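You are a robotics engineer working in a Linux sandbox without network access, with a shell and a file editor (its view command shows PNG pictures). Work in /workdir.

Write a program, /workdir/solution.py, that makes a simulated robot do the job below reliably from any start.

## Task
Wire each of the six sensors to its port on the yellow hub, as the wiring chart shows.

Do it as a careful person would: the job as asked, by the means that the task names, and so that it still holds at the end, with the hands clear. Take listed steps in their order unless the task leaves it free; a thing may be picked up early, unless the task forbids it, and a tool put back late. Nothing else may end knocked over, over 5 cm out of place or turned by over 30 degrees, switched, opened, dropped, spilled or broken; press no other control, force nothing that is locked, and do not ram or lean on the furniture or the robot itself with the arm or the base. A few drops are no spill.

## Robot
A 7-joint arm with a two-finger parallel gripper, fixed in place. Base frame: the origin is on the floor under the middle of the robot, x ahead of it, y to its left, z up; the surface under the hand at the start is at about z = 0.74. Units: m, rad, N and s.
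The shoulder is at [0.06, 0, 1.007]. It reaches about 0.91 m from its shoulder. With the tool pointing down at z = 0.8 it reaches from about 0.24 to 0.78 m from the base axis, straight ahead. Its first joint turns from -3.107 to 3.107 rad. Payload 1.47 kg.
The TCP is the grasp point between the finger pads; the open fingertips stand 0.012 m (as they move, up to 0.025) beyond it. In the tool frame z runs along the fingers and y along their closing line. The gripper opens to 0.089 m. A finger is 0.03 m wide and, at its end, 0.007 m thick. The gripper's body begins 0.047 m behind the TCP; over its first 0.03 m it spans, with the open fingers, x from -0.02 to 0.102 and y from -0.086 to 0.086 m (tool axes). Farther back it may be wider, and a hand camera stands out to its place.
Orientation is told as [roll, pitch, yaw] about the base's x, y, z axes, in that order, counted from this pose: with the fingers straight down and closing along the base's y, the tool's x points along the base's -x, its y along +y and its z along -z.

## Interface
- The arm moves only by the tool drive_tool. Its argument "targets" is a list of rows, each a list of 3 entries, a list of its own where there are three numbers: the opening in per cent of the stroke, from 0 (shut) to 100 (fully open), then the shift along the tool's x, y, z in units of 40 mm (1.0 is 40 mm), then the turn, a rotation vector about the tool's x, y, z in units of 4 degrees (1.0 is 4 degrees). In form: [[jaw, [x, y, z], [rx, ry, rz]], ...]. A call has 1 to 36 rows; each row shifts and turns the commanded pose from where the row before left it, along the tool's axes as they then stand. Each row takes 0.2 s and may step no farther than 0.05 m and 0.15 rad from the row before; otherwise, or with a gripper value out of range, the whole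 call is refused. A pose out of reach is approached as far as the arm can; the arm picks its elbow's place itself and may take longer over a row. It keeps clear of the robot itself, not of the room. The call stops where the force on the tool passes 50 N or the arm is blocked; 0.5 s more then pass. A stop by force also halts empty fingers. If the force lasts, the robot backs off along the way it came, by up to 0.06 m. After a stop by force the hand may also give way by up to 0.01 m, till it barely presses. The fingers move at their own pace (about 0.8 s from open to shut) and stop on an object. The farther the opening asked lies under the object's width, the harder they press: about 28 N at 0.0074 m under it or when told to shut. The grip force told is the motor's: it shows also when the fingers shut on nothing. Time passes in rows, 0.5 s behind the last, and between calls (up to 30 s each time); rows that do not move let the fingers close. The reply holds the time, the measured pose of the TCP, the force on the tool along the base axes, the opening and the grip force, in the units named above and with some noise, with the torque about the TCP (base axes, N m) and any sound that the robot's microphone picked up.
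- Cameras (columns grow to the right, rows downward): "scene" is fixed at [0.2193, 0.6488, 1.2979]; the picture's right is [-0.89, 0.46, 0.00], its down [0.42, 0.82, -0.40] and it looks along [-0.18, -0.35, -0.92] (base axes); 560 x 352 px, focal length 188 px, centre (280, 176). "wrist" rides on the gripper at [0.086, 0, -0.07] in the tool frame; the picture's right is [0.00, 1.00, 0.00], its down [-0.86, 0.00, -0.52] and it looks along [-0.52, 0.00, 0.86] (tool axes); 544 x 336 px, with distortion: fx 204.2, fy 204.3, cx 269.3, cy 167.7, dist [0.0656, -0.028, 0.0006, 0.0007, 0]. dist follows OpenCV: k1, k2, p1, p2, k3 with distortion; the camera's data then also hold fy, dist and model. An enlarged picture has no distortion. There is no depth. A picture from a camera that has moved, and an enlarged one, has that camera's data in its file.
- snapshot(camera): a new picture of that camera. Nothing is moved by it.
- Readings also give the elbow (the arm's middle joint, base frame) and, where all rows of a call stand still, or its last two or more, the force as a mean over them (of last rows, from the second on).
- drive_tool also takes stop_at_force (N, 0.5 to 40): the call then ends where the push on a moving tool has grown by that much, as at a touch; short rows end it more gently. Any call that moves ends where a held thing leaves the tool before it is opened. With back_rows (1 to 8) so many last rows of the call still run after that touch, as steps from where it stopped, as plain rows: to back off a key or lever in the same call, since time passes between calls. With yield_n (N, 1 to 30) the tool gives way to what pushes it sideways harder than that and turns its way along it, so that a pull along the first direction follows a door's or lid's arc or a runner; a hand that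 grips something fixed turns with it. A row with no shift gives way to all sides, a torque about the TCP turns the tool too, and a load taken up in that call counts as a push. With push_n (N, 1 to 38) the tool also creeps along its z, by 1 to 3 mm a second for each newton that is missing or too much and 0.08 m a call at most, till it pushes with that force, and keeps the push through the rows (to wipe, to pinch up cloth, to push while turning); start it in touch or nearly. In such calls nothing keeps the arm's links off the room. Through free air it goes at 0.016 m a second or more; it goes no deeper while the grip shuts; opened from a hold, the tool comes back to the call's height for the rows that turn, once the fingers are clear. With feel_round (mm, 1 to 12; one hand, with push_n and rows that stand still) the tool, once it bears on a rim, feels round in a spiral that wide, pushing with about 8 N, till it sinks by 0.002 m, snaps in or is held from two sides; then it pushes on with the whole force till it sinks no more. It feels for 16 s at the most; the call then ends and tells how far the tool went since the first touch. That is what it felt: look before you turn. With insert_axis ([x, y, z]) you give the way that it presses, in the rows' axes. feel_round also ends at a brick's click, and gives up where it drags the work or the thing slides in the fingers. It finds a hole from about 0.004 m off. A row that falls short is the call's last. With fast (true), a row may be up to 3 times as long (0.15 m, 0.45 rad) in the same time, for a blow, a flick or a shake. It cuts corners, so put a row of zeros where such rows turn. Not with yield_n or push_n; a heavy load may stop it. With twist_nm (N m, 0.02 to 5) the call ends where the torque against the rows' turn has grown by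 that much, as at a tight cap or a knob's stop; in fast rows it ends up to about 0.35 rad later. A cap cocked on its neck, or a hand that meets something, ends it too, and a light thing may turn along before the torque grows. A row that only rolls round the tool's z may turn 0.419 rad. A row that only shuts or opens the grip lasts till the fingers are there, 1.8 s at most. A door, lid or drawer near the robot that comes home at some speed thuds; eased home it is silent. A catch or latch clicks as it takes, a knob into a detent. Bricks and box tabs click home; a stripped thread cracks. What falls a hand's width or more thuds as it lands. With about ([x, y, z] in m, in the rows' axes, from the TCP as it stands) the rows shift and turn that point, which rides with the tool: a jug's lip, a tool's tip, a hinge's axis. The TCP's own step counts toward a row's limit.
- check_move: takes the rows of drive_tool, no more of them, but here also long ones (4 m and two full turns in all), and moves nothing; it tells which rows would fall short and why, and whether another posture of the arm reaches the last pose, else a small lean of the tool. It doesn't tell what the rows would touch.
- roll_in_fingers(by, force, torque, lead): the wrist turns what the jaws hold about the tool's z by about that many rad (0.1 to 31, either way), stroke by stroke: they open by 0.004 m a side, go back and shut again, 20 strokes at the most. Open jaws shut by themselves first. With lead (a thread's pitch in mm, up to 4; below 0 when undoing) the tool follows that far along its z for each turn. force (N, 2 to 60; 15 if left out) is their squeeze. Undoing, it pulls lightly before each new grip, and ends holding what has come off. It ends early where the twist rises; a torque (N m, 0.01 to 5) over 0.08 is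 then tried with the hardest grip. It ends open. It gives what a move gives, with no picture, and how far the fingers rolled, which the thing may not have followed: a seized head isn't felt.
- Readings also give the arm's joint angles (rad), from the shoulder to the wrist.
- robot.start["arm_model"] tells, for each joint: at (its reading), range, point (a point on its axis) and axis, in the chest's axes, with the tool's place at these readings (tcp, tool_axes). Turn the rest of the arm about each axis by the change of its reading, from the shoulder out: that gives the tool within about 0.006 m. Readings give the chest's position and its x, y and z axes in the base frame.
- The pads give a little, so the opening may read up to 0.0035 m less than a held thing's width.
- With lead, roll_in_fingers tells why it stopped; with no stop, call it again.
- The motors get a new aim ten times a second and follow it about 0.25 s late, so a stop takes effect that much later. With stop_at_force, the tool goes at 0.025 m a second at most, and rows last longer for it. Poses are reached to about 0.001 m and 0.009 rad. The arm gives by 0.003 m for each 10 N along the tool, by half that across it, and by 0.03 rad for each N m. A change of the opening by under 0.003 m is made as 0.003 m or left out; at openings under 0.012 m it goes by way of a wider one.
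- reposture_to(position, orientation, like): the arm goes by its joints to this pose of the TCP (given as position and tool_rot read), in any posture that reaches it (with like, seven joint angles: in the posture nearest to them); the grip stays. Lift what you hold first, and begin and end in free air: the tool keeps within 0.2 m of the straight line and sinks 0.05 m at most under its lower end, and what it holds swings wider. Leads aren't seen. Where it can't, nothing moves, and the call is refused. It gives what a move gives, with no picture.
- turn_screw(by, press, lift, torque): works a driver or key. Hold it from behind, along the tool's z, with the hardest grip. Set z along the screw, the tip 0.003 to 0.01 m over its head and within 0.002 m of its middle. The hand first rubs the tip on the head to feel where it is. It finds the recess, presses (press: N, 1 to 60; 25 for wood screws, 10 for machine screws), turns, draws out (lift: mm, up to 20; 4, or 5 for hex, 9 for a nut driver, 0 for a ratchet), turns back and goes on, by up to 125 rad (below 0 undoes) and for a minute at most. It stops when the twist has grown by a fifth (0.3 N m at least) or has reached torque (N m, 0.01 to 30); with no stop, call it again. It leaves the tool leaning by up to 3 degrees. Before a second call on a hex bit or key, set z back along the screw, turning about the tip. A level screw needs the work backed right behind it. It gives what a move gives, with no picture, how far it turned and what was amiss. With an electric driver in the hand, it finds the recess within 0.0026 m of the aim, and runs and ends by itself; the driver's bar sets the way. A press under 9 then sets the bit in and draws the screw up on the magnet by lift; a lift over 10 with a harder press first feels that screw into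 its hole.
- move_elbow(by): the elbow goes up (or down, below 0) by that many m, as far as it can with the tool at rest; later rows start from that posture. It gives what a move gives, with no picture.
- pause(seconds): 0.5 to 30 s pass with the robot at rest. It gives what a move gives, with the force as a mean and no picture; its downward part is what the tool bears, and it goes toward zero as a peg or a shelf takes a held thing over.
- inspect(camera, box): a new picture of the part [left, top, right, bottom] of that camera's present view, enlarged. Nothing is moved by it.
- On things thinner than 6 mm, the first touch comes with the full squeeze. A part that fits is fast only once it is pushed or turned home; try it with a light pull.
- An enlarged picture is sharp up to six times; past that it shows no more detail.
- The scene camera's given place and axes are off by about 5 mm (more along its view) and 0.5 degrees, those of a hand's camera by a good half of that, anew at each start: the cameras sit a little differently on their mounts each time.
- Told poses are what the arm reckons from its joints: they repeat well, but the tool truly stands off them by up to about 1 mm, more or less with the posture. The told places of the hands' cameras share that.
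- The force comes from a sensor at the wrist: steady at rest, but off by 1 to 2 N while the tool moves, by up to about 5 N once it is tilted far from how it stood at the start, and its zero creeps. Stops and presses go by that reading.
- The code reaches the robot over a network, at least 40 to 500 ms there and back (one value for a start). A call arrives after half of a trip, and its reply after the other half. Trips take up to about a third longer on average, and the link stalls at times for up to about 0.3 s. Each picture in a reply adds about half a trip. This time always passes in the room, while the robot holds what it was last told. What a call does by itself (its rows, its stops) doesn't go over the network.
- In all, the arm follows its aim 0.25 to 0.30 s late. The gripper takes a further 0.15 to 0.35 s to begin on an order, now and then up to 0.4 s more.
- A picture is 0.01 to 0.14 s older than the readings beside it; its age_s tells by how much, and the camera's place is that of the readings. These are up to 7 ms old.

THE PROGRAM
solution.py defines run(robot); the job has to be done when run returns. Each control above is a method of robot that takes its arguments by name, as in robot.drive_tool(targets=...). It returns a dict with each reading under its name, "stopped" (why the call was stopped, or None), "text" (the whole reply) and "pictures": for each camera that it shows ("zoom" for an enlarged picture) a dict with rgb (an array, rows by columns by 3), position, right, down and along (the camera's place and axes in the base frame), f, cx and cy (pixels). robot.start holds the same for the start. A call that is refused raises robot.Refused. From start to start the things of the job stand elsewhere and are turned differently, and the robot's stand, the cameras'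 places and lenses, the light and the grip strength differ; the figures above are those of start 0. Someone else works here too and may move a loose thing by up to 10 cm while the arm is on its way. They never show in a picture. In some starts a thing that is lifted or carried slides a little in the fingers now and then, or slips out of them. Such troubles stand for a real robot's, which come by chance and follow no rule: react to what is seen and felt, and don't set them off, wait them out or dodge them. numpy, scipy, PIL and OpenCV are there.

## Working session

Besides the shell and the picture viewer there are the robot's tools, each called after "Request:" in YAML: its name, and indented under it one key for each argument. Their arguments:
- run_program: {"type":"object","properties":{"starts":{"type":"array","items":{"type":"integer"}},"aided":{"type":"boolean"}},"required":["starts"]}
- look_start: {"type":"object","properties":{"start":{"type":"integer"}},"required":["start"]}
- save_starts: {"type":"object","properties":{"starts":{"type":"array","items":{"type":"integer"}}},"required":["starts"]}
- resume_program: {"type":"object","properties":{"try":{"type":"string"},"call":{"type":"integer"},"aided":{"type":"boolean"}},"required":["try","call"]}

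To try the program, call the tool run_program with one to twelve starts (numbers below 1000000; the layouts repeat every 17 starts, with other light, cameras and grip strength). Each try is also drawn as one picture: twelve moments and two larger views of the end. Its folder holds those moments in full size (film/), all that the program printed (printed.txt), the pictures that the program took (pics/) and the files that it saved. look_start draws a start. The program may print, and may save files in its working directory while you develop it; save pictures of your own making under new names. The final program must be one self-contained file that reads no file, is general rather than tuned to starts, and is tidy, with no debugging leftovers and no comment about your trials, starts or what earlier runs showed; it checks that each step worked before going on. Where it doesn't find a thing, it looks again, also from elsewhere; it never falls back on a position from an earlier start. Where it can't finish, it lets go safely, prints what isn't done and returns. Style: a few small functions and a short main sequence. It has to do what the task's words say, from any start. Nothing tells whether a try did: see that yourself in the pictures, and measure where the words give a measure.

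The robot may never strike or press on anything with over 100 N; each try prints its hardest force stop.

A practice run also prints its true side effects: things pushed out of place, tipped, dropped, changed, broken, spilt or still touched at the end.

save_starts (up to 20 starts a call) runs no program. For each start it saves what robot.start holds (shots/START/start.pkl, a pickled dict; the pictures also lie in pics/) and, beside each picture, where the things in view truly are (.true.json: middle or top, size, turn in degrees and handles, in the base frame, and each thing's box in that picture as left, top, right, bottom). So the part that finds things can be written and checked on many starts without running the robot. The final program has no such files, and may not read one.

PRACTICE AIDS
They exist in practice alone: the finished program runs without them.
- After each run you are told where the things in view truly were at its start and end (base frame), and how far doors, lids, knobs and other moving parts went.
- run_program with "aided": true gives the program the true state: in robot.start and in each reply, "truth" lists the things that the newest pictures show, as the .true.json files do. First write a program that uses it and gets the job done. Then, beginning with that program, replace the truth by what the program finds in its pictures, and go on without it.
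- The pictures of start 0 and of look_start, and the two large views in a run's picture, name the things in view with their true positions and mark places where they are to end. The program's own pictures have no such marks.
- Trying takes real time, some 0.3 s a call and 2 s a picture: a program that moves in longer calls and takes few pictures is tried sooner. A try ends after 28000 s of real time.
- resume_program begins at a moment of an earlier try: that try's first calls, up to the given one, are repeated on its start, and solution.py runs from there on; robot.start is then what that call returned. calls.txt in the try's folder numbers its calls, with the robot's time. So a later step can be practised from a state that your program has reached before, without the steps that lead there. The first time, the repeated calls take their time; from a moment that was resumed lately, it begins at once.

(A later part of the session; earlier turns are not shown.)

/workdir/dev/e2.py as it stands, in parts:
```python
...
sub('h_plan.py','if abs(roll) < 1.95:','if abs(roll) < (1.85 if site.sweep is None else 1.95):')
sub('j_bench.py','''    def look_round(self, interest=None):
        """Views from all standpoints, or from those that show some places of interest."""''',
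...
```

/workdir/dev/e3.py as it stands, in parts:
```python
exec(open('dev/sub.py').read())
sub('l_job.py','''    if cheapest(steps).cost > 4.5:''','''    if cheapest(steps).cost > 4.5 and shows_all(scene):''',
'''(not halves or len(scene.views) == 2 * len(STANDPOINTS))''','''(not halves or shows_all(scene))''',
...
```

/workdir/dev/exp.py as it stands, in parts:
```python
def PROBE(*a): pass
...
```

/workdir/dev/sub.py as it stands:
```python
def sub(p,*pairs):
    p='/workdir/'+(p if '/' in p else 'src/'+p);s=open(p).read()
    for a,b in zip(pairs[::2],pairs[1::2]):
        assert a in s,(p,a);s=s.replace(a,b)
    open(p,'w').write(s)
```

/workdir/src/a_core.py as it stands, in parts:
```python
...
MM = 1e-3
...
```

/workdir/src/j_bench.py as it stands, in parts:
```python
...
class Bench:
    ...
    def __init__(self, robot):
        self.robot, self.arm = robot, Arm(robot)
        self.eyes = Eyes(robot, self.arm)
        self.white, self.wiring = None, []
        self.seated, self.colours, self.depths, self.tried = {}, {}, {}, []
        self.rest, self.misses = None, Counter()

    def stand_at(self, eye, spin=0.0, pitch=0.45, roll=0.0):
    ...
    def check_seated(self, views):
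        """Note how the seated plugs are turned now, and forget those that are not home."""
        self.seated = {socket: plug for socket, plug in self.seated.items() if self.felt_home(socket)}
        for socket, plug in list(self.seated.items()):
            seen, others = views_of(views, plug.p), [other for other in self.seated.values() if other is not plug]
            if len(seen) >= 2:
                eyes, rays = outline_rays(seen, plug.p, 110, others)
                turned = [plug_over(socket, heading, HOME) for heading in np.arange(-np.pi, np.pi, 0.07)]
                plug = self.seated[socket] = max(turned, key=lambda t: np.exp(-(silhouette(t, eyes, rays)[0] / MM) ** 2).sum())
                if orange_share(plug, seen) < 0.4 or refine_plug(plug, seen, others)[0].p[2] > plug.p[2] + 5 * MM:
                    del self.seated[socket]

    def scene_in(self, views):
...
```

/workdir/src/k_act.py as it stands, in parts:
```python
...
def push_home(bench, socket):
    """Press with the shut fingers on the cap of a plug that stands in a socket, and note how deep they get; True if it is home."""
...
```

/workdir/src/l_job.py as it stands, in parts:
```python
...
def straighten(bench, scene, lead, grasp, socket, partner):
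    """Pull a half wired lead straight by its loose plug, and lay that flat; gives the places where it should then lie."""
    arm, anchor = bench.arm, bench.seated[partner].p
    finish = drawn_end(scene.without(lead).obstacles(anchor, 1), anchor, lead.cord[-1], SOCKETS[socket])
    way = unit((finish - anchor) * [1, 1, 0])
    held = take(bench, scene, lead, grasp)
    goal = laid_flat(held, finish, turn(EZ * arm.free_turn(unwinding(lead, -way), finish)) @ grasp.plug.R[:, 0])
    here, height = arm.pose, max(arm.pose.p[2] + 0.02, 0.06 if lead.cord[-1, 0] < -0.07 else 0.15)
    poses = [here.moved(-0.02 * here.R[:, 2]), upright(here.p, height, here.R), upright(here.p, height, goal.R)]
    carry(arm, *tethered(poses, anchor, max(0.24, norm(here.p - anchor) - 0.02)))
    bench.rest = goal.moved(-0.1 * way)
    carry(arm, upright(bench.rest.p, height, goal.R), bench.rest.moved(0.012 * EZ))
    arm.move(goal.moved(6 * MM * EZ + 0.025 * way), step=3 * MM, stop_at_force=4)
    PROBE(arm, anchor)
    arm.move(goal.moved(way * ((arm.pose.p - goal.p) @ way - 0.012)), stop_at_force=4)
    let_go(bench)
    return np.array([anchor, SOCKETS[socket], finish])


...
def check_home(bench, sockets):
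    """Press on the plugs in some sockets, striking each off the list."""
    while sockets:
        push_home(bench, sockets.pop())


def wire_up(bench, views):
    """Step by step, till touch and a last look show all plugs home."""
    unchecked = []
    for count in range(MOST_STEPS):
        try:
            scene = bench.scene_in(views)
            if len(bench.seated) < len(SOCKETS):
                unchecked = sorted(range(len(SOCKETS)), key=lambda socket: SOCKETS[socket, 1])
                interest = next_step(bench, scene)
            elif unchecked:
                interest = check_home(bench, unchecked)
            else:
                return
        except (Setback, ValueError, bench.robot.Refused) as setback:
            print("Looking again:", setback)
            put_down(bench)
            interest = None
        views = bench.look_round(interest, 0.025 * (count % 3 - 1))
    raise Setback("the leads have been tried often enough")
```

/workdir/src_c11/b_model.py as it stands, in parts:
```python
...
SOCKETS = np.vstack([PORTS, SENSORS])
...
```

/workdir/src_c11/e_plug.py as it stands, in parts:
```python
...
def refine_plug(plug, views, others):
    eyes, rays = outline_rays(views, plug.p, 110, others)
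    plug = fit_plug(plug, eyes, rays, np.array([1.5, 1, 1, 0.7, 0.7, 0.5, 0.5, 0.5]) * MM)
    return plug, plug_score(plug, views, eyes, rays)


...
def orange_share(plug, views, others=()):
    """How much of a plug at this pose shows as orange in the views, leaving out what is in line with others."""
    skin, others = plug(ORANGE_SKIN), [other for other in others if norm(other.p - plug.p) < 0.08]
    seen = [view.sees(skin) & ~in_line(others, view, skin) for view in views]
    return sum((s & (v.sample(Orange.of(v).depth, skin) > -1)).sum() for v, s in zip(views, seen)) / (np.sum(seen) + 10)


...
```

Request:
resume_program:
  try: "037_start57"
  call: 1960

```text
start 57: the program ran to its end; ended at 3367 s after 81 calls; force stops 0; side effects: none; picture: runs/039_start57/film.png
truly, at the start (base frame, m): yellow sensor lead middle [0.632, -0.183, 0.766]; orange sensor plug middle [0.663, -0.15, 0.748], turned 31.0 degrees; orange sensor plug middle [0.619, -0.079, 0.746], turned -135.0 degrees; white sensor lead middle [0.632, -0.307, 0.766]; orange sensor plug middle [0.717, -0.213, 0.747], turned 32.0 degrees; orange sensor plug middle [0.533, -0.306, 0.748], turned 136.0 degrees; black sensor lead middle [0.502, -0.322, 0.803]; orange sensor plug middle [0.583, -0.251, 0.749], turned -30.0 degrees; orange sensor plug middle [0.449, -0.39, 0.749], turned 132.0 degrees; green sensor lead middle [0.379, -0.49, 0.772]; orange sensor plug middle [0.458, -0.528, 0.747], turned 129.0 degrees; orange sensor plug middle [0.401, -0.579, 0.747], turned -60.0 degrees; red sensor lead middle [0.246, -0.67, 0.766]; orange sensor plug middle [0.221, -0.72, 0.746], turned -113.0 degrees; orange sensor plug middle [0.268, -0.577, 0.75], turned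 -58.0 degrees; purple sensor lead middle [0.3, -0.557, 0.772]
truly, at the end (base frame, m): yellow sensor lead middle [0.397, -0.288, 0.788]; orange sensor plug middle [0.372, -0.396, 0.798], turned 35.0 degrees; orange sensor plug middle [0.534, -0.235, 0.798], turned 73.0 degrees; white sensor lead middle [0.478, -0.212, 0.799]; orange sensor plug middle [0.427, -0.343, 0.798], turned 8.0 degrees; orange sensor plug middle [0.577, -0.193, 0.798], turned 80.0 degrees; black sensor lead middle [0.293, -0.463, 0.844]; orange sensor plug middle [0.319, -0.45, 0.798], turned 46.0 degrees; orange sensor plug middle [0.274, -0.493, 0.798], turned 44.0 degrees; green sensor lead middle [0.296, -0.411, 0.794]; orange sensor plug middle [0.397, -0.372, 0.798], turned 54.0 degrees; orange sensor plug middle [0.237, -0.534, 0.798], turned 3.0 degrees; red sensor lead middle [0.445, -0.301, 0.823]; orange sensor plug middle [0.495, -0.274, 0.798], turned 34.0 degrees; orange sensor plug middle [0.455, -0.317, 0.798], turned -11.0 degrees; purple sensor lead middle [0.228, -0.465, 0.787]
5.0:0 m0.04 | 7.9:3 m0.04 | 12.1:5 m0.04 | 13.6:10 m0.04 | 13.5:18 m0.05 | 13.3:26 m0.04 | 13.3:22 m0.04 | 13.4:18 m0.05 | 13.4:12 m0.05 | 13.4:7 m0.04 | 13.4:3 m0.03
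socket 0 offset [-0.5 -0.   0.1] axis [-0.02  0.01  1.  ] heading 2.18
5.2:0 m0.04 | 9.0:2 m0.04 | 10.3:7 m0.05 | 13.7:10 m0.03 | 13.8:19 m0.10 | 13.8:26 m0.04 | 13.8:26 m0.04 | 13.8:26 m0.04 | 13.8:26 m0.05 | 13.8:26 m0.05 | 13.8:26 m0.05 | 13.8:26 m0.05 | 13.8:21 m0.05 | 13.8:16 m0.04 | 13.7:11 m0.05 | 13.3:7 m0.05 | 13.1:3 m0.04
socket 0 offset [-1.2 -0.2  0.1] axis [-0.04 -0.    1.  ] heading 2.19
5.1:0 m0.04 | 9.3:0 m0.05 | 13.7:3 m0.03 | 13.8:9 m0.04 | 13.5:16 m0.06 | 13.6:16 m0.00 | 13.6:17 m0.09 | 13.7:16 m0.02 | 13.7:12 m0.02 | 13.7:8 m0.03 | 13.4:4 m0.04 | 13.2:1 m0.05 | 10.0:-0 m0.04
socket 0 offset [-0.6 -0.1 -0. ] axis [-0.  0.  1.] heading 2.18
socket 0 offset [-0.6 -0.2 -0.3] axis [ 0.01 -0.    1.  ] heading 2.18
```

```bash
cd /workdir; grep -l EXC runs/037*/log.txt; cat > /tmp/e.py <<'E'
exec(open('/workdir/dev/sub.py').read())
sub('j_bench.py','''        self.rest, self.misses = None, Counter()
''','''        self.rest, self.misses, self.checks, self.rises = None, Counter(), Counter(), np.zeros(len(SOCKETS))
''','''                if orange_share(plug, seen) < 0.4 or refine_plug(plug, seen, others)[0].p[2] > plug.p[2] + 5 * MM:
                    del self.seated[socket]
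''','''                self.rises[socket] = refine_plug(plug, seen, others)[0].p[2] - plug.p[2]
                if orange_share(plug, seen) < 0.4 or self.rises[socket] > 5 * MM:
                    del self.seated[socket]

    def raised(self):
        """The sockets whose plugs look higher than their neighbours, unless they have been pressed often enough."""
        usual = np.median(self.rises[cdist(SOCKETS, SOCKETS).argsort(1)[:, 1:5]], 1)
        return [socket for socket in self.seated if self.rises[socket] - usual[socket] > 0.9 * MM and self.checks[socket] < 4]
''','"""Note how the seated plugs are turned now, and forget those that are not home."""','"""Note how the seated plugs are turned now and how high they stand, and forget those that are not home."""')
sub('l_job.py','''    while sockets:
        push_home(bench, sockets.pop())
''','''    while sockets:
        bench.checks[sockets[-1]] += 1
        push_home(bench, sockets.pop())
''','''            elif unchecked:
                interest = check_home(bench, unchecked)
''','''            elif unchecked or bench.raised():
                interest = check_home(bench, unchecked or bench.raised())
''','''    PROBE(arm, anchor)
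''','')
E
python /tmp/e.py; sed -n 40,200p src/a_core.py; cat src/d_view.py src/f_edge.py
```

```text
    return (angle + np.pi) % (2 * np.pi) - np.pi


def bearing(v):
    return np.arctan2(v[..., 1], v[..., 0])


def angle_between(a, b):
    return np.arccos(np.clip(np.sum(unit(a) * unit(b), -1), -1, 1))


def axes_from(z, x):
    """Right-handed axes (columns) with the given z, and x as near to the given one as can be."""
    z = unit(z)
    x = unit(x - z * (z @ x))
    return np.array([x, np.cross(z, x), z]).T


def grid(*ranges):
    return np.stack(np.meshgrid(*ranges, indexing="ij"), -1).reshape(-1, len(ranges))


class Pose:
    """A place p and axes R (columns); calling it maps local points to the outer frame."""

    def __init__(self, p, R):
        self.p, self.R = np.array(p, float), np.array(R, float)

    def __call__(self, points):
        return np.asarray(points) @ self.R.T + self.p

    def __matmul__(self, other):
        return Pose(self(other.p), self.R @ other.R)

    def local(self, points):
        return (np.asarray(points) - self.p) @ self.R

    def inverse(self):
        return Pose(-self.p @ self.R, self.R.T)

    def moved(self, shift):
        return Pose(self.p + shift, self.R)

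    def turned(self, vector, about):
        Q = turn(vector)
        return Pose(about + Q @ (self.p - about), Q @ self.R)

    def nudged(self, six):
        return Pose(self.p + six[:3], turn(six[3:]) @ self.R)


ORIGIN = Pose(np.zeros(3), np.eye(3))


def box_distance(points, boxes):
    """Signed distance of points to the nearest of some boxes [low corner, high corner]."""
    best = np.full(points.shape[:-1], np.inf)
    for low, high in boxes:
        out = np.maximum(low - points, points - high)
        best = np.minimum(best, norm(np.maximum(out, 0)) + np.minimum(largest(out), 0))
    return best


def boxes_hide(eye, points, boxes):
    """Whether a box lies on the line from the eye to each point."""
    step = points - eye
    step = 1 / np.where(np.abs(step) < 1e-9, 1e-9, step)
    hidden = np.zeros(points.shape[:-1], bool)
    for low, high in boxes:
        a, b = (low - eye) * step, (high - eye) * step
        enter, leave = largest(np.minimum(a, b)), -largest(-np.maximum(a, b))
        hidden |= (enter < leave) & (enter < 1) & (leave > 0)
    return hidden


# ---------------------------------------------------------------- pictures

class View:
    """An undistorted picture with its camera, and the hand as it stood then."""

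    def __init__(self, picture, hand=ORIGIN, opening=0.0):
        self.rgb = picture["rgb"]
        self.f, self.centre = picture["f"], np.array([picture["cx"], picture["cy"]])
        axes = np.array([picture["right"], picture["down"], picture["along"]]).T
        self.told = self.camera = Pose(picture["position"], Rotation.from_matrix(axes).as_matrix())
        self.told_hand, self.hand, self.opening = hand, hand, opening
        self.cache = {}

    def placed(self, frame, mount):
        """Express the view in a frame, with the camera set right by how it truly sits on the hand."""
        self.camera, self.hand = frame.inverse() @ self.told @ mount, frame.inverse() @ self.told_hand
        return self

    def project(self, points):
        local = self.camera.local(points)
        return self.centre + self.f * local[..., :2] / np.maximum(local[..., 2:], 1e-3)

    def rays(self, pixels):
        flat = (np.asarray(pixels) - self.centre) / self.f
        return unit(np.concatenate([flat, np.ones(flat.shape[:-1] + (1,))], -1)) @ self.camera.R.T

    def pixel_size(self, points):
        return self.camera.local(points)[..., 2] / self.f

    def shows(self, points, margin=0):
        pixels = self.project(points)
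        return ((pixels >= margin) & (pixels <= np.array(self.rgb.shape[1::-1]) - 1 - margin)).all(-1)

    def sample(self, image, points):
        """Values of an image of this view at some points in space."""
        pixels = self.project(points).astype(np.float32).reshape(-1, 2)
        count = len(pixels)
        pixels = np.resize(pixels, (-(-count // 1024), 1024, 2))
        values = cv2.remap(image, pixels, None, cv2.INTER_LINEAR, borderMode=cv2.BORDER_REPLICATE)
        return values.reshape((-1,) + image.shape[2:])[:count].reshape(np.shape(points)[:-1] + image.shape[2:])

    def behind_fingers(self, points):
        boxes = finger_boxes(self.opening) + np.array([[-MM], [MM]])
        return boxes_hide(self.hand.local(self.camera.p), self.hand.local(points), boxes)

    def sees(self, points):
        """Whether points are in the picture and hidden neither by the board nor by the fingers."""
        behind_board = boxes_hide(self.camera.p, points, BLOCKS + np.array([[MM], [-MM]]))
        return self.shows(points) & ~behind_board & ~self.behind_fingers(points)

    def smooth(self):
        return cv2.GaussianBlur(self.rgb.astype(np.float32), (0, 0), 0.7)


class Eyes:
    """Takes enlarged pictures with the wrist camera, in the arm's working frame."""

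    def __init__(self, robot, arm):
        self.robot, self.arm = robot, arm
        self.lens = robot.start["pictures"]["wrist"]
        self.seat = arm.told.inverse() @ View(self.lens).told
        self.mount = ORIGIN

    def look_at(self, point, zoom):
        lens, size = self.lens, np.array(self.lens["rgb"].shape[1::-1])
        local = (self.arm.pose @ self.seat @ self.mount).local(point)
        flat = local[:2] / max(local[2], 1e-3)
        square = min(flat @ flat, 2.0)
        k1, k2 = lens.get("dist", [0, 0])[:2]
        pixel = np.array([lens["cx"], lens["cy"]]) + lens["f"] * flat * (1 + k1 * square + k2 * square ** 2)
        half = size / zoom / 2
        pixel = np.clip(pixel, half, size - half)
        reply = self.robot.inspect(camera="wrist", box=np.r_[pixel - half, pixel + half].tolist())
        return View(reply["pictures"]["zoom"], self.arm.told, self.arm.opening).placed(self.arm.frame, self.mount)


def colour_terms(rgb):
    """Hue on the red-to-yellow scale (0 red, 1 yellow), warm saturation and brightness."""
    red, green, blue = np.moveaxis(rgb, -1, 0)
    return (green - blue) / np.maximum(red - blue, 1), (red - blue) / (red + 12), rgb.mean(-1)


# ---------------------------------------------------------------- the board

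def find_board(view):
    """Rough pose of the board: a yellow hub with labels, dark sensors at both ends, a light strip beside it."""
    hue, warm, light = colour_terms(view.smooth())
    yellow = ((hue > 0.45) & (hue < 0.95) & (warm > 0.4)).astype(np.float32)
    level = np.log(light + 10).astype(np.float32)
    pale = np.where(yellow > 0, 0, np.clip(level - np.median(level), -0.7, 0.7)).astype(np.float32)
    hub = grid([-46, -12, 14], np.linspace(-110, 110, 12), [46]) * MM
    sensors = grid([-12, 14], np.r_[-295:-130:15, 135:300:15], [46]) * MM
    labels = np.vstack([SOCKETS, SENSORS + EY * 0.018, SENSORS - EY * 0.018]) - EX * 0.021
    strip = grid([67, 83], np.linspace(-285, 285, 16), [20]) * MM
    around = grid([48, 102], np.linspace(-285, 285, 16), [8]) * MM
    beyond = np.vstack([sensors, around])

    def score(states):
        def mean(image, points):
            c, s = np.cos(states[:, 2:]), np.sin(states[:, 2:])
            world = np.stack([states[:, :1] + c * points[:, 0] - s * points[:, 1],
                              states[:, 1:2] + s * points[:, 0] + c * points[:, 1],
                              TABLE_Z + points[:, 2] + 0 * c], -1)
            return (view.sample(image, world) * view.shows(world)).mean(1)
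        return (2 * mean(yellow, hub) - 2 * mean(yellow, beyond) + mean(pale, labels) - mean(pale, sensors)
                + mean(pale, strip) - mean(pale, around))

    places = grid(np.arange(-0.9, 0.95, 0.012), np.arange(-0.9, 0.95, 0.012), [TABLE_Z + TOP])
    blurred = cv2.dilate(yellow, np.ones((5, 5)))
    places = places[view.shows(places) & (view.sample(blurred, places) > 0.5) & (norm(places[:, :2]) < 0.95)]
    if not len(places):
        raise Setback("the hub is not seen")
    best = []
    for heading in np.radians(np.arange(0, 360, 4)):
        states = np.c_[places[:, :2], np.full(len(places), heading)]
        scores = score(states)
        best.append((scores.max(), states[scores.argmax()]))
    states = np.array([state for _, state in sorted(best, key=lambda b: -b[0])[:4]])
    for scale in (1, 0.3):
        steps = np.arange(-4, 5) * scale
        states = (states[:, None] + grid(steps * 3 * MM, steps * 3 * MM, steps * 0.01)).reshape(-1, 3)
        scores = score(states)
        states = states[[scores.argmax()]]
    if scores.max() < 1.5:
        raise Setback("the board is not seen")
    x, y, heading = states[0]
    return Pose([x, y, TABLE_Z], turn(EZ * heading))


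def find_circle(view, centre, radius, search):
    """Pixel of the middle of a level circle that lies within search of centre, or None."""
    cell = 0.25 * MM
    size, reach = int((radius + search + MM) / cell), int(search / cell)
    steps = np.arange(-size, size + 1) * cell
    patch = view.sample(view.smooth(), centre + grid(steps, steps, [0]).reshape(len(steps), -1, 3))
    slope_x, slope_y = np.gradient(cv2.GaussianBlur(np.log(patch + 15), (0, 0), 1.0), axis=(0, 1))
    edges = []
    for angle in np.arange(32) * np.pi / 16:
        c, s = np.float32(np.cos(angle)), np.float32(np.sin(angle))
        at = (float(size + radius / cell * s), float(size + radius / cell * c))
        radial = cv2.getRectSubPix(slope_x * c + slope_y * s, (2 * reach + 1,) * 2, at)
        edges.append(norm(radial))
    total = np.sqrt(edges).mean(0)
    i, j = np.unravel_index(total.argmax(), total.shape)
    if min(i, j) == 0 or max(i, j) == 2 * reach or np.percentile(np.array(edges)[:, i, j], 20) < 0.02:
        return None
    offset = [i - reach + peak_offset(total[i - 1:i + 2, j]), j - reach + peak_offset(total[i, j - 1:j + 2]), 0]
    return view.project(centre + np.array(offset) * cell)


def peak_offset(three):
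    return 0.5 * (three[0] - three[2]) / min(three[0] - 2 * three[1] + three[2], -1e-9)


def robust_fit(residuals, values, scale, rounds=8):
    """Gauss-Newton fit that gives outliers little weight."""
    values = np.array(values, float)
    for _ in range(rounds):
        r = residuals(values)
        J = np.array([(residuals(values + step) - r) / 1e-5 for step in np.eye(len(values)) * 1e-5]).T
        weight = 1 / np.sqrt(1 + (r / scale) ** 2)
        values -= np.linalg.lstsq(J * weight[:, None], r * weight, rcond=None)[0]
    return values


def calibrate(views, board):
    """Fit the board's pose and the camera's seat on the hand to the sockets and holes in the views."""
    marks = [(p, RING_RADIUS) for p in SOCKETS] + [(p, HOLE_RADIUS) for p in HOLES]

    def poses(values):
        return board.nudged(values[:6]), ORIGIN.nudged(values[6:])

    def errors(values):
        fitted, mount = poses(values)
        return np.vstack([(view.placed(fitted, mount).project(points) - pixels) * view.pixel_size(points)[:, None]
                          for view, points, pixels in found])

    values, prior = np.zeros(12), np.array([0.002, 0.002, 0.1] + [0.02, 0.02, 0.002] + [0.05] * 3 + [0.02] * 3)
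    for search, scale in ((9 * MM, 1.5 * MM), (3 * MM, 0.4 * MM)):
        fitted, mount = poses(values)
        found = []
        for view in views:
            view.placed(fitted, mount)
            seen = [(p, find_circle(view, p, radius, search)) for p, radius in marks
                    if view.shows(p, (radius + search) / view.pixel_size(p)) and view.sees(p + EZ * MM)]
            seen = [(p, pixel) for p, pixel in seen if pixel is not None]
            if seen:
                found.append((view, np.array([p for p, _ in seen]), np.array([pixel for _, pixel in seen])))
        if sum(len(points) for _, points, _ in found) < 20:
            raise Setback("too few sockets seen")
        values = robust_fit(lambda v: np.r_[errors(v).ravel(), v * prior], values, scale)
    if np.median(norm(errors(values))) > 0.7 * MM:
        raise Setback("the sockets do not fit the board")
    return poses(values)


# ---------------------------------------------------------------- measuring a plug closely

def rim(index, along, radius, count=24):
    angles = np.arange(count) * 2 * np.pi / count
    return np.roll(np.c_[np.full(count, along), radius * np.cos(angles), radius * np.sin(angles)], index, 1)


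RIMS = [np.vstack([rim(index, *ring) for ring in outline]) for index, outline in PARTS] + [rim(2, *BODY[1][-1])]


def plug_contour(plug, view):
    """Points on the edges of a plug that the view should show, with the outward direction of each."""
    eye, points, normals = plug.local(view.camera.p), [], []
    for corners in RIMS[:4 + int(eye[2] > 0.25 * norm(eye))]:
        hull = corners[cv2.convexHull(view.project(plug(corners)).astype(np.float32), returnPoints=False)[:, 0]]
        sides = np.roll(hull, -1, 0) - hull
        across = np.cross(sides, unit(hull - eye))
        ends = np.cumsum(norm(across))
        marks = np.arange(0.5 * MM, ends[-1], MM)
        k = np.searchsorted(ends, marks)
        points.append(hull[k] + sides[k] * (1 - (ends[k] - marks) / norm(across[k]))[:, None])
        normals.append(unit(across[k]) * np.sign((across[k] * (hull[k] - corners.mean(0))).sum(1))[:, None])
    points, normals = np.vstack(points), np.vstack(normals)
    sight = (points + 0.3 * MM * normals)[:, None] + unit(eye - points)[:, None] * np.arange(0.5, 40, 2)[:, None] * MM
    clear = (part_distance(sight, PARTS).min(1) > 0) & view.sees(plug(points))
    return plug(points[clear]), normals[clear] @ plug.R.T


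def edge_offsets(view, points, normals, search):
    """How far along its normal the clearest edge lies from each point, and how clear it is (0 to 1)."""
    if "log" not in view.cache:
        view.cache["log"] = np.log(view.smooth() + 12)
    cell = max(0.12 * MM, 0.6 * np.median(view.pixel_size(points)))
    steps = np.arange(-int(search / cell) - 2, int(search / cell) + 3) * cell
    profile = view.sample(view.cache["log"], points[:, None] + normals[:, None] * steps[:, None])
    change = profile[:, 2:] - profile[:, :-2]
    slope = norm(change - 0.6 * change.mean(-1, keepdims=True))
    best = (np.sqrt(slope) * np.exp(-0.5 * (steps[1:-1] / search) ** 2))[:, 1:-1].argmax(1) + 1
    three = np.array([slope[np.arange(len(points)), best + k] for k in (-1, 0, 1)])
    fine = np.clip(0.5 * (three[0] - three[2]) / np.minimum(three[0] - 2 * three[1] + three[2], -1e-6), -1, 1)
    return steps[best + 1] + fine * cell, three[1] ** 2 / (three[1] ** 2 + 0.06 ** 2)


def fit_edges(plug, views, searches, belief):
    """Draw a plug's pose to the edges in some views; gives it with the share of its edges that are found."""
    found = 0.0
    for search in searches:
        slopes, offsets, clear = [], [], []
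        for view in views:
            points, normals = plug_contour(plug, view)
            if len(points) > 10:
                slopes.append(np.c_[normals, np.cross(points - plug.p, normals)])
                for values, new in zip((offsets, clear), edge_offsets(view, points, normals, search)):
                    values.append(new)
        if not slopes:
            return plug, 0.0
        slopes, offsets, clear = np.vstack(slopes), np.concatenate(offsets), np.concatenate(clear)
        found = np.mean(clear * np.exp(-(offsets / (0.4 * MM)) ** 2))
        weight = clear / (1 + (2.5 * offsets / search) ** 2) / (1.5 * MM) ** 2
        normal, pull = slopes.T @ (slopes * weight[:, None]), slopes.T @ (offsets * weight)
        trust, back = belief_terms(belief, plug)
        plug = plug.nudged(np.linalg.solve(normal + trust + np.diag([2e5] * 3 + [30] * 3), pull + back))
    return plug, found


SEARCHES = np.array([2, 2, 1.5, 1.2, 1, 0.8, 0.6, 0.5, 0.5]) * MM


def fit_held(guess, view):
    """The pose of a plug between the fingers, where it may have turned; gives it with the share of its edges that are found."""
    by_boot, axes = view.opening < 11 * MM, view.hand.R
    spread, pivot = [0.0015, 0.0005, 0.003, 0.3 if by_boot else 0.05, 0.3, 0.03], guess(EX * 12 * MM * by_boot)
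    eyes, rays = outline_rays([view], guess([0, 0, -5 * MM]), 200)

    def fit_from(start, belief):
        plug, found = fit_edges(start, [view], SEARCHES, belief)
        gaps = silhouette(plug, eyes, rays)[0] / MM
        on_outline = np.sum(np.exp(-(gaps / 0.6) ** 2) / 2 - np.clip(gaps / 1.5, 0, 1)) / (len(gaps) + 1)
        as_guessed = np.exp(-(norm(plug(PIN_TIP) - guess(PIN_TIP)) / (2 * MM)) ** 2)
        return found + on_outline + 0.07 * as_guessed, plug, found, belief

    fits, turns = [], grid(np.arange(-2, 3) * 0.25 if by_boot else [0], np.arange(-4, 5) * 0.18, [0])
    for some in (turns[norm(turns) < 0.32], turns[norm(turns) >= 0.32]):
        for spin in some:
            belief = guess.turned(axes @ spin, pivot), axes, spread
            outlined = fit_plug(belief[0], eyes, rays, np.array([3, 2, 1.5, 1, 0.7, 0.5]) * MM, belief)
            fits += [fit_from(start, belief) for start in (belief[0], outlined)]
        _, plug, found, belief = max(fits, key=lambda fit: fit[0])
        for pitch, depth in grid([-0.07, 0, 0.07], [-1.5 * MM, 0, 1.5 * MM]):
            start = plug.turned(axes[:, 1] * pitch, plug.p).moved(depth * unit(plug.p - view.camera.p))
            fits.append(fit_from(start, belief))
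        _, plug, found, _ = max(fits, key=lambda fit: fit[0])
        if found > 0.65:
            break
    return plug, found
```

```bash
cd /workdir; cat src/g_cord.py; sed -n 215,400p src/h_plan.py; cat src/i_chart.py
```

```text
# ---------------------------------------------------------------- tracing cords

COLOURS = ("yellow", "white", "black", "green", "red", "purple")
YELLOW, WHITE, BLACK, GREEN, RED, PURPLE, GREY, ORANGE, BLUE = range(9)
# Tints as (log red over green, log blue over both), against the white of the labels.
TINTS = ((YELLOW, 0.2, -1.0), (GREEN, -0.5, -0.1), (RED, 0.95, -0.5), (RED, 0.65, -0.3), (PURPLE, 0.35, 0.4),
         (GREY, 0.0, 0.0), (GREY, 0.15, -0.25), (ORANGE, 0.8, -0.9), (ORANGE, 0.5, -0.5), (BLUE, -0.14, 0.27))
CORD_STEP = 5 * MM
BENDS = np.array([[0.0, 0.0]] + [[size * np.cos(a), size * np.sin(a)] for k, size in enumerate((0.15, 0.35, 0.7))
                                 for a in (np.arange(6) + k / 2) * np.pi / 3])


def label_white(views):
    points = (SENSORS[:, None] + grid(np.linspace(-37, -20, 8), np.linspace(-22, 22, 12), [1]) * MM).reshape(-1, 3)
    return np.percentile(np.vstack([v.sample(v.smooth(), points)[v.sees(points)] for v in views]), 70, axis=0)


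def colour_classes(view, white, width):
    """The class of each pixel; width is that of a cord, in pixels."""
    red, green, blue = cv2.split(np.log((view.smooth() + 5) / (white + 5).astype(np.float32)))
    a, b, light = red - green, blue - (red + green) / 2, (red + green + blue) / 3
    nearest = np.argmin([(a - np.float32(x)) ** 2 + (b - np.float32(y)) ** 2 for _, x, y in TINTS], 0)
    classes = np.array([tint[0] for tint in TINTS], np.uint8)[nearest]
    groove = cv2.morphologyEx(light, cv2.MORPH_BLACKHAT, np.ones((int(2 * width) | 1,) * 2))
    classes[(classes == GREY) & (light > -0.9)] = WHITE
    classes[(classes == GREY) & (light < -1.35)] = BLACK
    classes[np.isin(classes, (GREY, BLUE, YELLOW, ORANGE)) & (green < -1.3) & (red < -1.1) & (groove > 0.3)] = BLACK
    return classes


def solid_depth(view, plugs):
    """How far along the view the board, a finger or a plug stops the sight, for every second pixel."""
    rows, columns = view.rgb.shape[:2]
    x, y = np.meshgrid(np.arange(0.5, columns, 2) - view.centre[0], np.arange(0.5, rows, 2) - view.centre[1])
    rays = np.dstack([x, y, np.full(x.shape, view.f)]) @ view.camera.R.T / view.f
    depth = np.full(x.shape, 9, np.float32)
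    for frame, boxes in ((ORIGIN, BLOCKS), (view.hand, finger_boxes(view.opening) + np.array([[-MM], [MM]]))):
        slow = np.moveaxis(1 / (rays @ frame.R + 1e-9), -1, 0).astype(np.float32, order="C")
        for low, high in (boxes - frame.local(view.camera.p)).astype(np.float32):
            a, b = low[:, None, None] * slow, high[:, None, None] * slow
            enter, leave = np.minimum(a, b).max(0), np.maximum(a, b).min(0)
            depth = np.where((enter < leave) & (enter > 0), np.minimum(depth, enter), depth)
    x, y, z = np.moveaxis(view.camera.p + rays * depth[..., None], -1, 0) / MM
    on_board, on_top = (depth < 9) & (z < 47), (np.abs(z - 5) < 0.1) | (np.abs(z - 20.5) < 0.1)
    label = (z > 45.9) & (np.abs(x + 30) < 13)
    ring = (z > 45.9) & (np.hypot(x, np.abs(y - SOCKETS[:, 1, None, None] / MM).min(0)) < 10)
    view.cache["like"] = {WHITE: on_board & (on_top | (x > 60) | label | ring),
                          BLACK: on_board & ~on_top & ((x > 60) | (np.abs(y) > 116) | label),
                          YELLOW: on_board & ~on_top & (x < 60) & (np.abs(y) < 116)}
    for plug, corners in itertools.product([p for p in plugs if view.shows(p.p, -50)], RIMS[:4]):
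        covered = np.zeros(depth.shape, np.uint8)
        cv2.fillConvexPoly(covered, cv2.convexHull((view.project(plug(corners)) / 2).astype(np.int32)), 1)
        depth[covered > 0] = np.minimum(depth[covered > 0], view.camera.local(plug(corners.mean(0)))[2] - 4 * MM)
    return depth


def cord_map(view, white, colour, level):
    """For each pixel, how well it suits the middle of a cord of this colour: 100 well, 0 no telling, -100 not at all."""
    width = 2 * CORD_RADIUS * view.f / (view.camera.p[2] - level)
    if "classes" not in view.cache:
        view.cache["classes"] = colour_classes(view, white, width)
    classes = view.cache["classes"]
    own = (classes == colour).astype(np.uint8)
    depth = cv2.distanceTransform(own, cv2.DIST_L2, 3) - cv2.distanceTransform(1 - own, cv2.DIST_L2, 3)
    value = np.clip(cv2.GaussianBlur(depth, (0, 0), 0.8) / (0.4 * width), np.where(classes == BLUE, -1, -0.6), 1)
    value[cv2.morphologyEx(own, cv2.MORPH_OPEN, np.ones((int(1.9 * width) | 1,) * 2)) > 0] = 0
    if colour in view.cache["like"]:
        like = cv2.dilate(cv2.resize(view.cache["like"][colour].astype(np.uint8), own.shape[::-1]), np.ones((3, 3)))
        value[(like > 0) & (value > 0)] *= 0.25
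    return np.round(100 * value).astype(np.int8)


def stack(images):
    size = np.max([image.shape for image in images], 0)
    return np.array([np.pad(image, [(0, rest) for rest in size - image.shape]) for image in images])


class CordField:
    """Tells how well points in space suit a cord of one colour, by all views that see them; it lies at about a level."""

    def __init__(self, views, solid, white, colour, level=0.02):
        self.maps = stack([cord_map(view, white, colour, level) for view in views])
        self.solid, self.level = solid, level
        lenses = [np.array([[v.f, 0, v.centre[0] + 0.5], [0, v.f, v.centre[1] + 0.5], [0, 0, 1]]) @ v.camera.R.T for v in views]
        self.lenses = np.array([np.c_[lens, -lens @ v.camera.p] for lens, v in zip(lenses, views)], np.float32)

    def __call__(self, points):
        x, y, z = np.moveaxis(self.lenses @ np.c_[points, np.ones(len(points))].T.astype(np.float32), 1, 0)
        rows, columns = self.maps.shape[1:]
        shown = (z > 0.03) & (x >= 0) & (y >= 0) & (x < (columns - 0.1) * z) & (y < (rows - 0.1) * z)
        (v, k), z = np.divmod(np.flatnonzero(shown), len(points)), z[shown]
        x, y = (x[shown] / z).astype(int), (y[shown] / z).astype(int)
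        seen = z < self.solid[v, y // 2, x // 2] + MM
        value = np.bincount(k, seen * self.maps[v, y, x] / 100, len(points)) / (np.bincount(k, seen, len(points)) + 0.7)
        return value - 1.5 * inside_board(points) - np.interp(points[:, 2] - self.level, [0.075, 0.12, 0.3], [0, 0.25, 3])


def inside_board(points):
    x, y, z = points.T
    inside = z < 0.5 * MM
    for low, high in BLOCKS:
        inside |= (z < high[2]) & (x > low[0]) & (x < high[0]) & (y > low[1]) & (y < high[1])
    return inside


def trace(field, plug, steps, width, ends=()):
    """Follow a cord from a plug's boot, to that of one of the ends if any are given; width is how many ways are kept in mind.

    Gives its mean merit, its points and the plug at which it ends."""
    ways = unit(np.c_[np.ones(len(BENDS)), 5 * BENDS]) @ plug.R.T
    points, merit = np.tile(plug(BOOT_END), (len(ways), 1)), np.zeros(len(ways))
    boots = np.array([end(BOOT_END) for end in ends])
    history, best, cell = [], (-np.inf, 0, 0), np.interp(width, [250, 1000], [3, 5.5]) * MM
    for step in range(steps + (3 if ends else 0)):
        side = unit(np.cross(ways, [0.3, 0.5, 0.81]))[:, None]
        ways = unit(ways[:, None] + BENDS[:, :1] * side + BENDS[:, 1:] * np.cross(ways[:, None], side)).reshape(-1, 3)
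        points = np.repeat(points, len(BENDS), 0) + CORD_STEP * ways
        merit = (merit[:, None] - 1.5 * norm(BENDS) ** 2).ravel() + field(points)
        miss = cdist(points, boots).min(1) / CORD_STEP if ends else 0 * merit
        order = np.argsort(2 * np.maximum(miss - 0.9 * max(steps - step, 0) - 1, 0) - merit)
        cells = np.c_[points[order] / cell, ways[order] * 2].round().astype(int) @ 61 ** np.arange(6)
        keep = order[np.sort(np.unique(cells, return_index=True)[1])[:width]]
        points, ways, merit = points[keep], ways[keep], merit[keep]
        history.append((points, keep // len(BENDS)))
        if step >= steps - (4 if ends else 1):
            final = merit - 2.5 * miss[keep]
            best = max(best, (final.max() / (step + 1), step, final.argmax()))
    cord, k = [], best[2]
    for points, parents in history[best[1]::-1]:
        cord, k = [points[k]] + cord, parents[k]
    cord = np.array([plug(BOOT_END)] + cord)
    cord[1:-1] = (cord[:-2] + 2 * cord[1:-1] + cord[2:]) / 4
    return best[0], cord, ends[norm(boots - cord[-1]).argmin()] if ends else None


def boot_fit(field, plug):
    """How well the cord at a plug's boot suits a field's colour, up to 2."""
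    return trace(field, plug, 4, 20)[0] + trace(field, plug, 10, 30)[0]


class Lead:
    """A cord as points from the first plug to the second, which may not have been found."""

    def __init__(self, colour, plugs, cord, clarity):
        self.colour, self.plugs, self.cord, self.clarity = colour, plugs, cord, clarity

    @property
    def sure(self):
        return np.convolve(self.clarity, np.ones(5) / 5, "same")

    def begin_at(self, plug):
        if plug is not self.plugs[0]:
            self.plugs, self.cord, self.clarity = self.plugs[::-1], self.cord[::-1], self.clarity[::-1]


def find_leads(views, white, plugs, known):
    """Trace the cords from plug to plug, the clearest first; of some plugs the cord's colour is known."""
    solid = stack([solid_depth(view, plugs) for view in views])
    fields = {colour: CordField(views, solid, white, colour) for colour in range(len(COLOURS))}
    fit = {(plug, colour): 9 * (known[plug] == colour) if plug in known else boot_fit(field, plug)
           for plug in plugs for colour, field in fields.items()}
    plugs, leads, steps = list(plugs), [], round(CORD_LENGTH / CORD_STEP)
    for paired, least, least_if_known, width in ((True, 0.4, 0.25, 250), (True, 0.15, -0.15, 1000), (False, 0.0, -0.3, 1000)):
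        if not plugs or not fields:
            break
        slots, traces = list(fields) * 2, []
        for row, column in zip(*linear_sum_assignment([[-fit[plug, colour] for colour in slots] for plug in plugs])):
            plug, colour = plugs[row], slots[column]
            sure = {end for end in known if known[end] == colour}
            ends = [end for end in plugs if paired and end is not plug and norm(end.p - plug.p) < CORD_LENGTH + 0.04
                    and {plug, end} & set(known) == sure]
            if ends or (not paired and {plug} & set(known) == sure):
                traces.append((*trace(fields[colour], plug, steps, width, ends), plug, colour))
        for merit, cord, end, plug, colour in sorted(traces, key=lambda t: -t[0]):
            own = [plug, end] if paired else [plug]
            if merit > (least_if_known if set(own) <= set(known) else least) and colour in fields and set(own) <= set(plugs):
                leads.append(Lead(colour, own, cord, fields.pop(colour)(cord)))
                plugs = [p for p in plugs if p not in own]
    return leads
# ---------------------------------------------------------------- choosing places

# Points on the top edges of the board's walls, with x pointing away from the wall.
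WALLS = ([Pose([20 * MM, y * MM, TOP], np.eye(3)) for y in np.r_[-100:101:20, (SENSORS[:, 1:2] / MM + [-14, 14]).ravel()]]
         + [Pose([-50 * MM, y * MM, TOP], turn(EZ * np.pi)) for y in range(-100, 101, 20)]
         + [Pose([-12 * MM, side * 302 * MM, TOP], turn(EZ * side * np.pi / 2)) for side in (1, -1)])
PIN_BALL, PIN_RADIUS = 32.5 * MM, 2.7 * MM
TETHER = 0.265
DRAWN = 0.36
LANE = -0.165


def cord_root(plug):
    """Where the cord has left a plug's boot and is free to bend."""
    return plug([35 * MM, 0, 0])


def stretch(plug, anchor):
    """How much of the tether it takes to join a plug to an anchor."""
    way = anchor - cord_root(plug)
    return norm(way) + 8 * MM * angle_between(plug.R[:, 0], way)


def brushed(plugs, balls):
    """How much each ball is in the way of a plug that goes through some poses (0 to 1)."""
    own = np.vstack([plug_balls(plug) for plug in plugs])
    gaps = cdist(balls[:, :3], own[:, :3]) - own[:, 3] - balls[:, 3:4]
    return np.clip((1.5 * MM - gaps.min(1)) / (3 * MM), 0, 1)


def path_cost(hands, plugs, opening, balls):
    """How bad it is to take the hand and the plug in it through some poses."""
    places, turns = np.array([hand.p for hand in hands]), np.array([hand.R for hand in hands])
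    if room_clearance(places, turns, opening).min() < MM:
        return np.inf
    balls = balls[norm(balls[:, :3] - places[0]) < 0.2]
    return (touched(places, turns, hand_boxes(opening), balls).max(0) + 2 * brushed(plugs, balls)) @ balls[:, 4]


def held_roll(held):
    """How far a held plug's pin is turned about the boot, away from along the fingers."""
    return np.arctan2(held.R[2, 1], -held.R[2, 2])


def roll_path(held, wall):
    """Poses of the hand and the plug that turn the pin down against a wall."""
    roll = held_roll(held)
    start = max(0.45, np.pi / 2 - abs(roll))

    def plug_at(rise, slope):
        depth = np.interp(rise, [0.45, 1.0], [11, 4.5]) * MM
        place = [PIN_RADIUS + PIN_BALL * np.cos(rise), 0, PIN_BALL * np.sin(rise) - depth]
        return wall @ Pose(place, axes_from([np.cos(slope), 0, np.sin(slope)], -np.sign(roll) * EY))

    rises, slopes = np.linspace(start, np.pi / 2, 9), np.linspace(start, np.pi / 2 - abs(roll), 9)
    return [plug_at(rise, slope) @ held.inverse() for rise, slope in zip(rises, slopes)], [plug_at(rise, rise) for rise in rises]


def best_wall(arm, balls, held, socket, anchor):
    """The freest piece of wall near a socket at which to turn the held plug; None if its pin points down already."""
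    if abs(held_roll(held)) < 0.3:
        return None
    costs = []
    for wall in WALLS:
        hands, plugs = (poses[::2] for poses in roll_path(held, wall))
        above = [[pose.moved(EZ * rise) for pose in (poses[0], poses[-1]) for rise in (0.02, 0.04)] for poses in (hands, plugs)]
        costs.append(6 * norm(wall.p - SOCKETS[socket]) + path_cost(hands + above[0], plugs + above[1], BOOT_WIDTH, balls))
        if anchor is not None:
            costs[-1] += 300 * max(0, max(stretch(plug, anchor) for plug in plugs) - TETHER + 0.02)
    for k in np.argsort(costs):
        if costs[k] < 15 and arm.reaches(*roll_path(held, WALLS[k])[0][::8]):
            return WALLS[k]
    raise Setback("there is no free wall to turn the plug at")


def plug_over(socket, heading, gap):
    """An upright plug with its pin's tip so far above a socket; at heading 0 its boot points at the robot."""
    return Pose(SOCKETS[socket] - PIN_TIP + gap * EZ, turn(EZ * (np.pi + heading)))


def stands_in(plug, socket):
    x, y, z = plug(PIN_TIP) - SOCKETS[socket]
    return np.hypot(x, y) < 4 * MM and z < -2 * MM and plug.R[2, 2] > 0.96


def best_heading(arm, balls, held, socket, partner):
    """The way for a plug's boot to point: to the robot's side, a little to the other end, and clear of the rest."""
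    wish = np.sign(SOCKETS[socket, 1] - SOCKETS[partner, 1]) * (0.15 if socket < 6 else 0.45)
    wish *= norm(SOCKETS[socket] - SOCKETS[partner]) > 0.15
    headings, costs = wish + np.arange(-6, 7) * 0.15, []
    for heading in headings:
        plugs = [plug_over(socket, heading, gap) for gap in (HOME, 5 * MM, 25 * MM)]
        hands = [plug @ held.inverse() for plug in plugs]
        costs.append(3 * (heading - wish) ** 2 + path_cost(hands, plugs, 18 * MM, balls) if arm.reaches(hands[0]) else np.inf)
    return headings[np.argmin(costs)]


def crowding(places, balls, reach):
    """How much lies within some reach of each place, seen from above."""
    return np.clip(1 - cdist(places[:, :2], balls[:, :2]) / reach, 0, 1) @ balls[:, 4]


def landing_spot(balls, stops, partner):
    """A free place on the robot's side for a loose plug, from which its cord just reaches some stops."""
    spots = grid(LANE + np.array([-0.03, -0.015, 0]), np.arange(-0.4, 0.41, 0.02), [0])
    slack = cdist(spots, stops).max(1) - 0.35
    costs = crowding(spots, balls, 0.08) + (slack / 0.03) ** 2 + 5 * norm(spots - SOCKETS[partner]) + 10 * np.abs(spots[:, 0] - LANE + 0.015)
    return spots[costs.argmin()]


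def drawn_end(balls, anchor, loose, socket):
    """A free place on the robot's side at which a cord ends that is drawn out straight from its seated plug, past a socket."""
    side = np.sign(socket[1] - anchor[1])
    ends = anchor * [1, 1, 0] + [[x, side * np.sqrt(DRAWN ** 2 - x ** 2), 0] for x in (-0.16, -0.18, -0.2)]
    costs = sum(crowding(loose + (ends - loose) * share, balls, 0.06) for share in np.linspace(0.3, 1.1, 4))
    costs += 10 * norm(ends - loose) + 10 * np.abs(ends[:, 0] + 0.18)
    return ends[(costs + 100 * np.maximum(np.abs(ends[:, 1]) - 0.41, 0)).argmin()]


def unwinding(lead, *ways):
    """How far a lead's second plug has to turn, the way round that opens its cord, to point its boot along that and then some ways."""
    plug = lead.plugs[1]
    bearings = np.unwrap(bearing(np.vstack([plug.R[:, 0], lead.cord[::-1] - plug.p, *ways])))
    return bearings[-1] - bearings[0]


def would_loop(arm, lead, socket):
    """Whether the last joint can turn a lead's second plug to a socket only the way round that puts a loop into the cord."""
    first, plug = lead.plugs
    outward = bearing(arm.outward(plug.p))
    possible = wrap(outward - bearing(-plug.R[:, 0])) - outward
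    return abs(unwinding(lead, first.p - SOCKETS[socket], -EX) - possible) > np.pi


def laid_flat(held, place, way):
    """The pose of the hand that lays the held plug on the table at a place, as flat as may be, its boot pointing some way."""
    turns = [axes_from(side * np.cross(way, EZ), way * [1, 1, 0]) @ held.R.T for side in (1, -1)]
    lean, heading = split_tilt(min(turns, key=lambda R: R[2, 2]))
    hand = Pose(np.zeros(3), join_tilt(unit(lean) * min(norm(lean), 0.5), heading))
    lowest = hand(np.vstack([held(PLUG_SKIN), box_outline(finger_boxes(0.025))]))[:, 2].min()
    return hand.moved((place - hand(held.p)) * [1, 1, 0] + EZ * (MM - lowest))


def best_lane(arm, balls, tail, near):
    """Start and end of a free stretch of table along which to lay a loose lead's tail.

    It lies behind the strip, from where no lead can reach over the table's edge and slide off."""
    lanes = grid([0.14, 0.165, 0.19], np.arange(-0.18, 0.28, 0.03), [1, -1])
    ends = lanes * [1, 1, 0]
    starts = ends + np.outer(lanes[:, 2], EY) * 0.9 * tail
    costs = sum(weight * crowding(ends + (starts - ends) * share, balls, 0.07) for share, weight in ((0, 1), (0.2, 0.5), (0.6, 0.15), (1, 0.3)))
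    costs += 2 * norm(starts - near) + 15 * ends[:, 0] + 3 * np.abs(ends[:, 1]) + 100 * np.maximum(np.abs(starts[:, 1]) - 0.27, 0)
    k = next((k for k in np.argsort(costs) if arm.reaches(Pose(ends[k] + 0.09 * EZ, turn(-0.33 * EY) @ DOWN))), costs.argmin())
    return starts[k], ends[k]


# ---------------------------------------------------------------- reading the chart

CHART = Pose([0.29, 0, 0.12], axes_from([0.907, 0, -0.421], -EY))
LABEL = Pose([-0.029, 0, 0], axes_from(-EZ, -EY))


def flat_picture(view, plane, across, down):
    """A piece of a plane as if seen square on."""
    return view.sample(view.smooth(), plane(grid(down, across, [0])[:, [1, 0, 2]] * MM).reshape(len(down), len(across), 3))


def chart_rows(rgb):
    """For each row of the chart, the name in its dark box and the number in its yellow box, with ink high."""
    hue, warm, _ = colour_terms(rgb)
    red = rgb[..., 0] / np.percentile(rgb[60:-60, 60:-60, 0], 80)
    yellow = cv2.morphologyEx(((hue > 0.45) & (warm > 0.5)).astype(np.uint8), cv2.MORPH_CLOSE, np.ones((1, 9)))
    rows = []
    for x, y, width, height, _ in cv2.connectedComponentsWithStats(cv2.morphologyEx(yellow, cv2.MORPH_OPEN, np.ones((9, 9))))[2][1:]:
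        row = red[y + height // 8:y + height - height // 8]
        dark = np.nonzero((row[:, :x] < 0.6).mean(0) > 0.8)[0]
        if 100 < width < 180 and 20 < height < 45 and len(dark) > 5:
            line = row[:, dark[-1] + 10:x - 10]
            if (line.min(0) < 0.88 * np.median(line, 0)).mean() > 0.8:
                name = row[:, dark[dark > dark[-1] - 1.3 * width][0] + 3:dark[-1] - 2]
                rows.append((lettering(name), lettering(-row[:, x + 4 * width // 5 - 3:x + width - 4])))
    return rows


def lettering(ink):
    """A patch cut down to the width of its letters."""
    middle = ink[len(ink) // 5:-len(ink) // 5].max(0)
    columns = np.nonzero(middle > (middle.min() + middle.max()) / 2)[0]
    return ink[:, max(0, columns[0] - 2):columns[-1] + 3]


def likeness(letters, label):
    """How well some letters match a label at their best size."""
    best = -1.0
    for height, stretch in grid(np.arange(18, 56, 1.5), [0.9, 1, 1.1]):
        size = round(height * stretch * letters.shape[1] / letters.shape[0]), round(height)
        if size[0] <= label.shape[1] and max(size[0] / label.shape[1], size[1] / label.shape[0]) > 0.6:
            best = max(best, cv2.matchTemplate(label, cv2.resize(letters, size), cv2.TM_CCOEFF_NORMED).max())
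    return best


def matches(scores):
    rows, columns = linear_sum_assignment(-np.array(scores))
    if np.sort(np.array(scores)[rows, columns])[1] < 0.55:
        raise Setback("the chart is not clear")
    return columns


def read_chart(chart_view, board_views):
    """Pairs of a sensor's socket and a port, by matching the chart's lettering with the labels on the board."""
    rows = chart_rows(flat_picture(chart_view, CHART, np.arange(-260, 260), np.arange(-340, 30)))
    if len(rows) != len(SENSORS):
        raise Setback("the chart's rows are not all seen")
    labels = []
    for k, socket in enumerate(SOCKETS):
        plane, half = LABEL.moved(socket), 13 if k < len(PORTS) else 26
        patches = [flat_picture(view, plane, np.arange(-half, half, 0.4), np.arange(-12, 12, 0.4))[..., 0]
                   for view in views_of(board_views, plane.p + EZ * MM)]
        labels.append(-np.median(patches, 0))
    sensors = matches([[likeness(name, label) for label in labels[len(PORTS):]] for name, _ in rows])
    ports = matches([[likeness(number, label) for label in labels[:len(PORTS)]] for _, number in rows])
    return sorted(zip((len(PORTS) + sensors).tolist(), ports.tolist()))
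```

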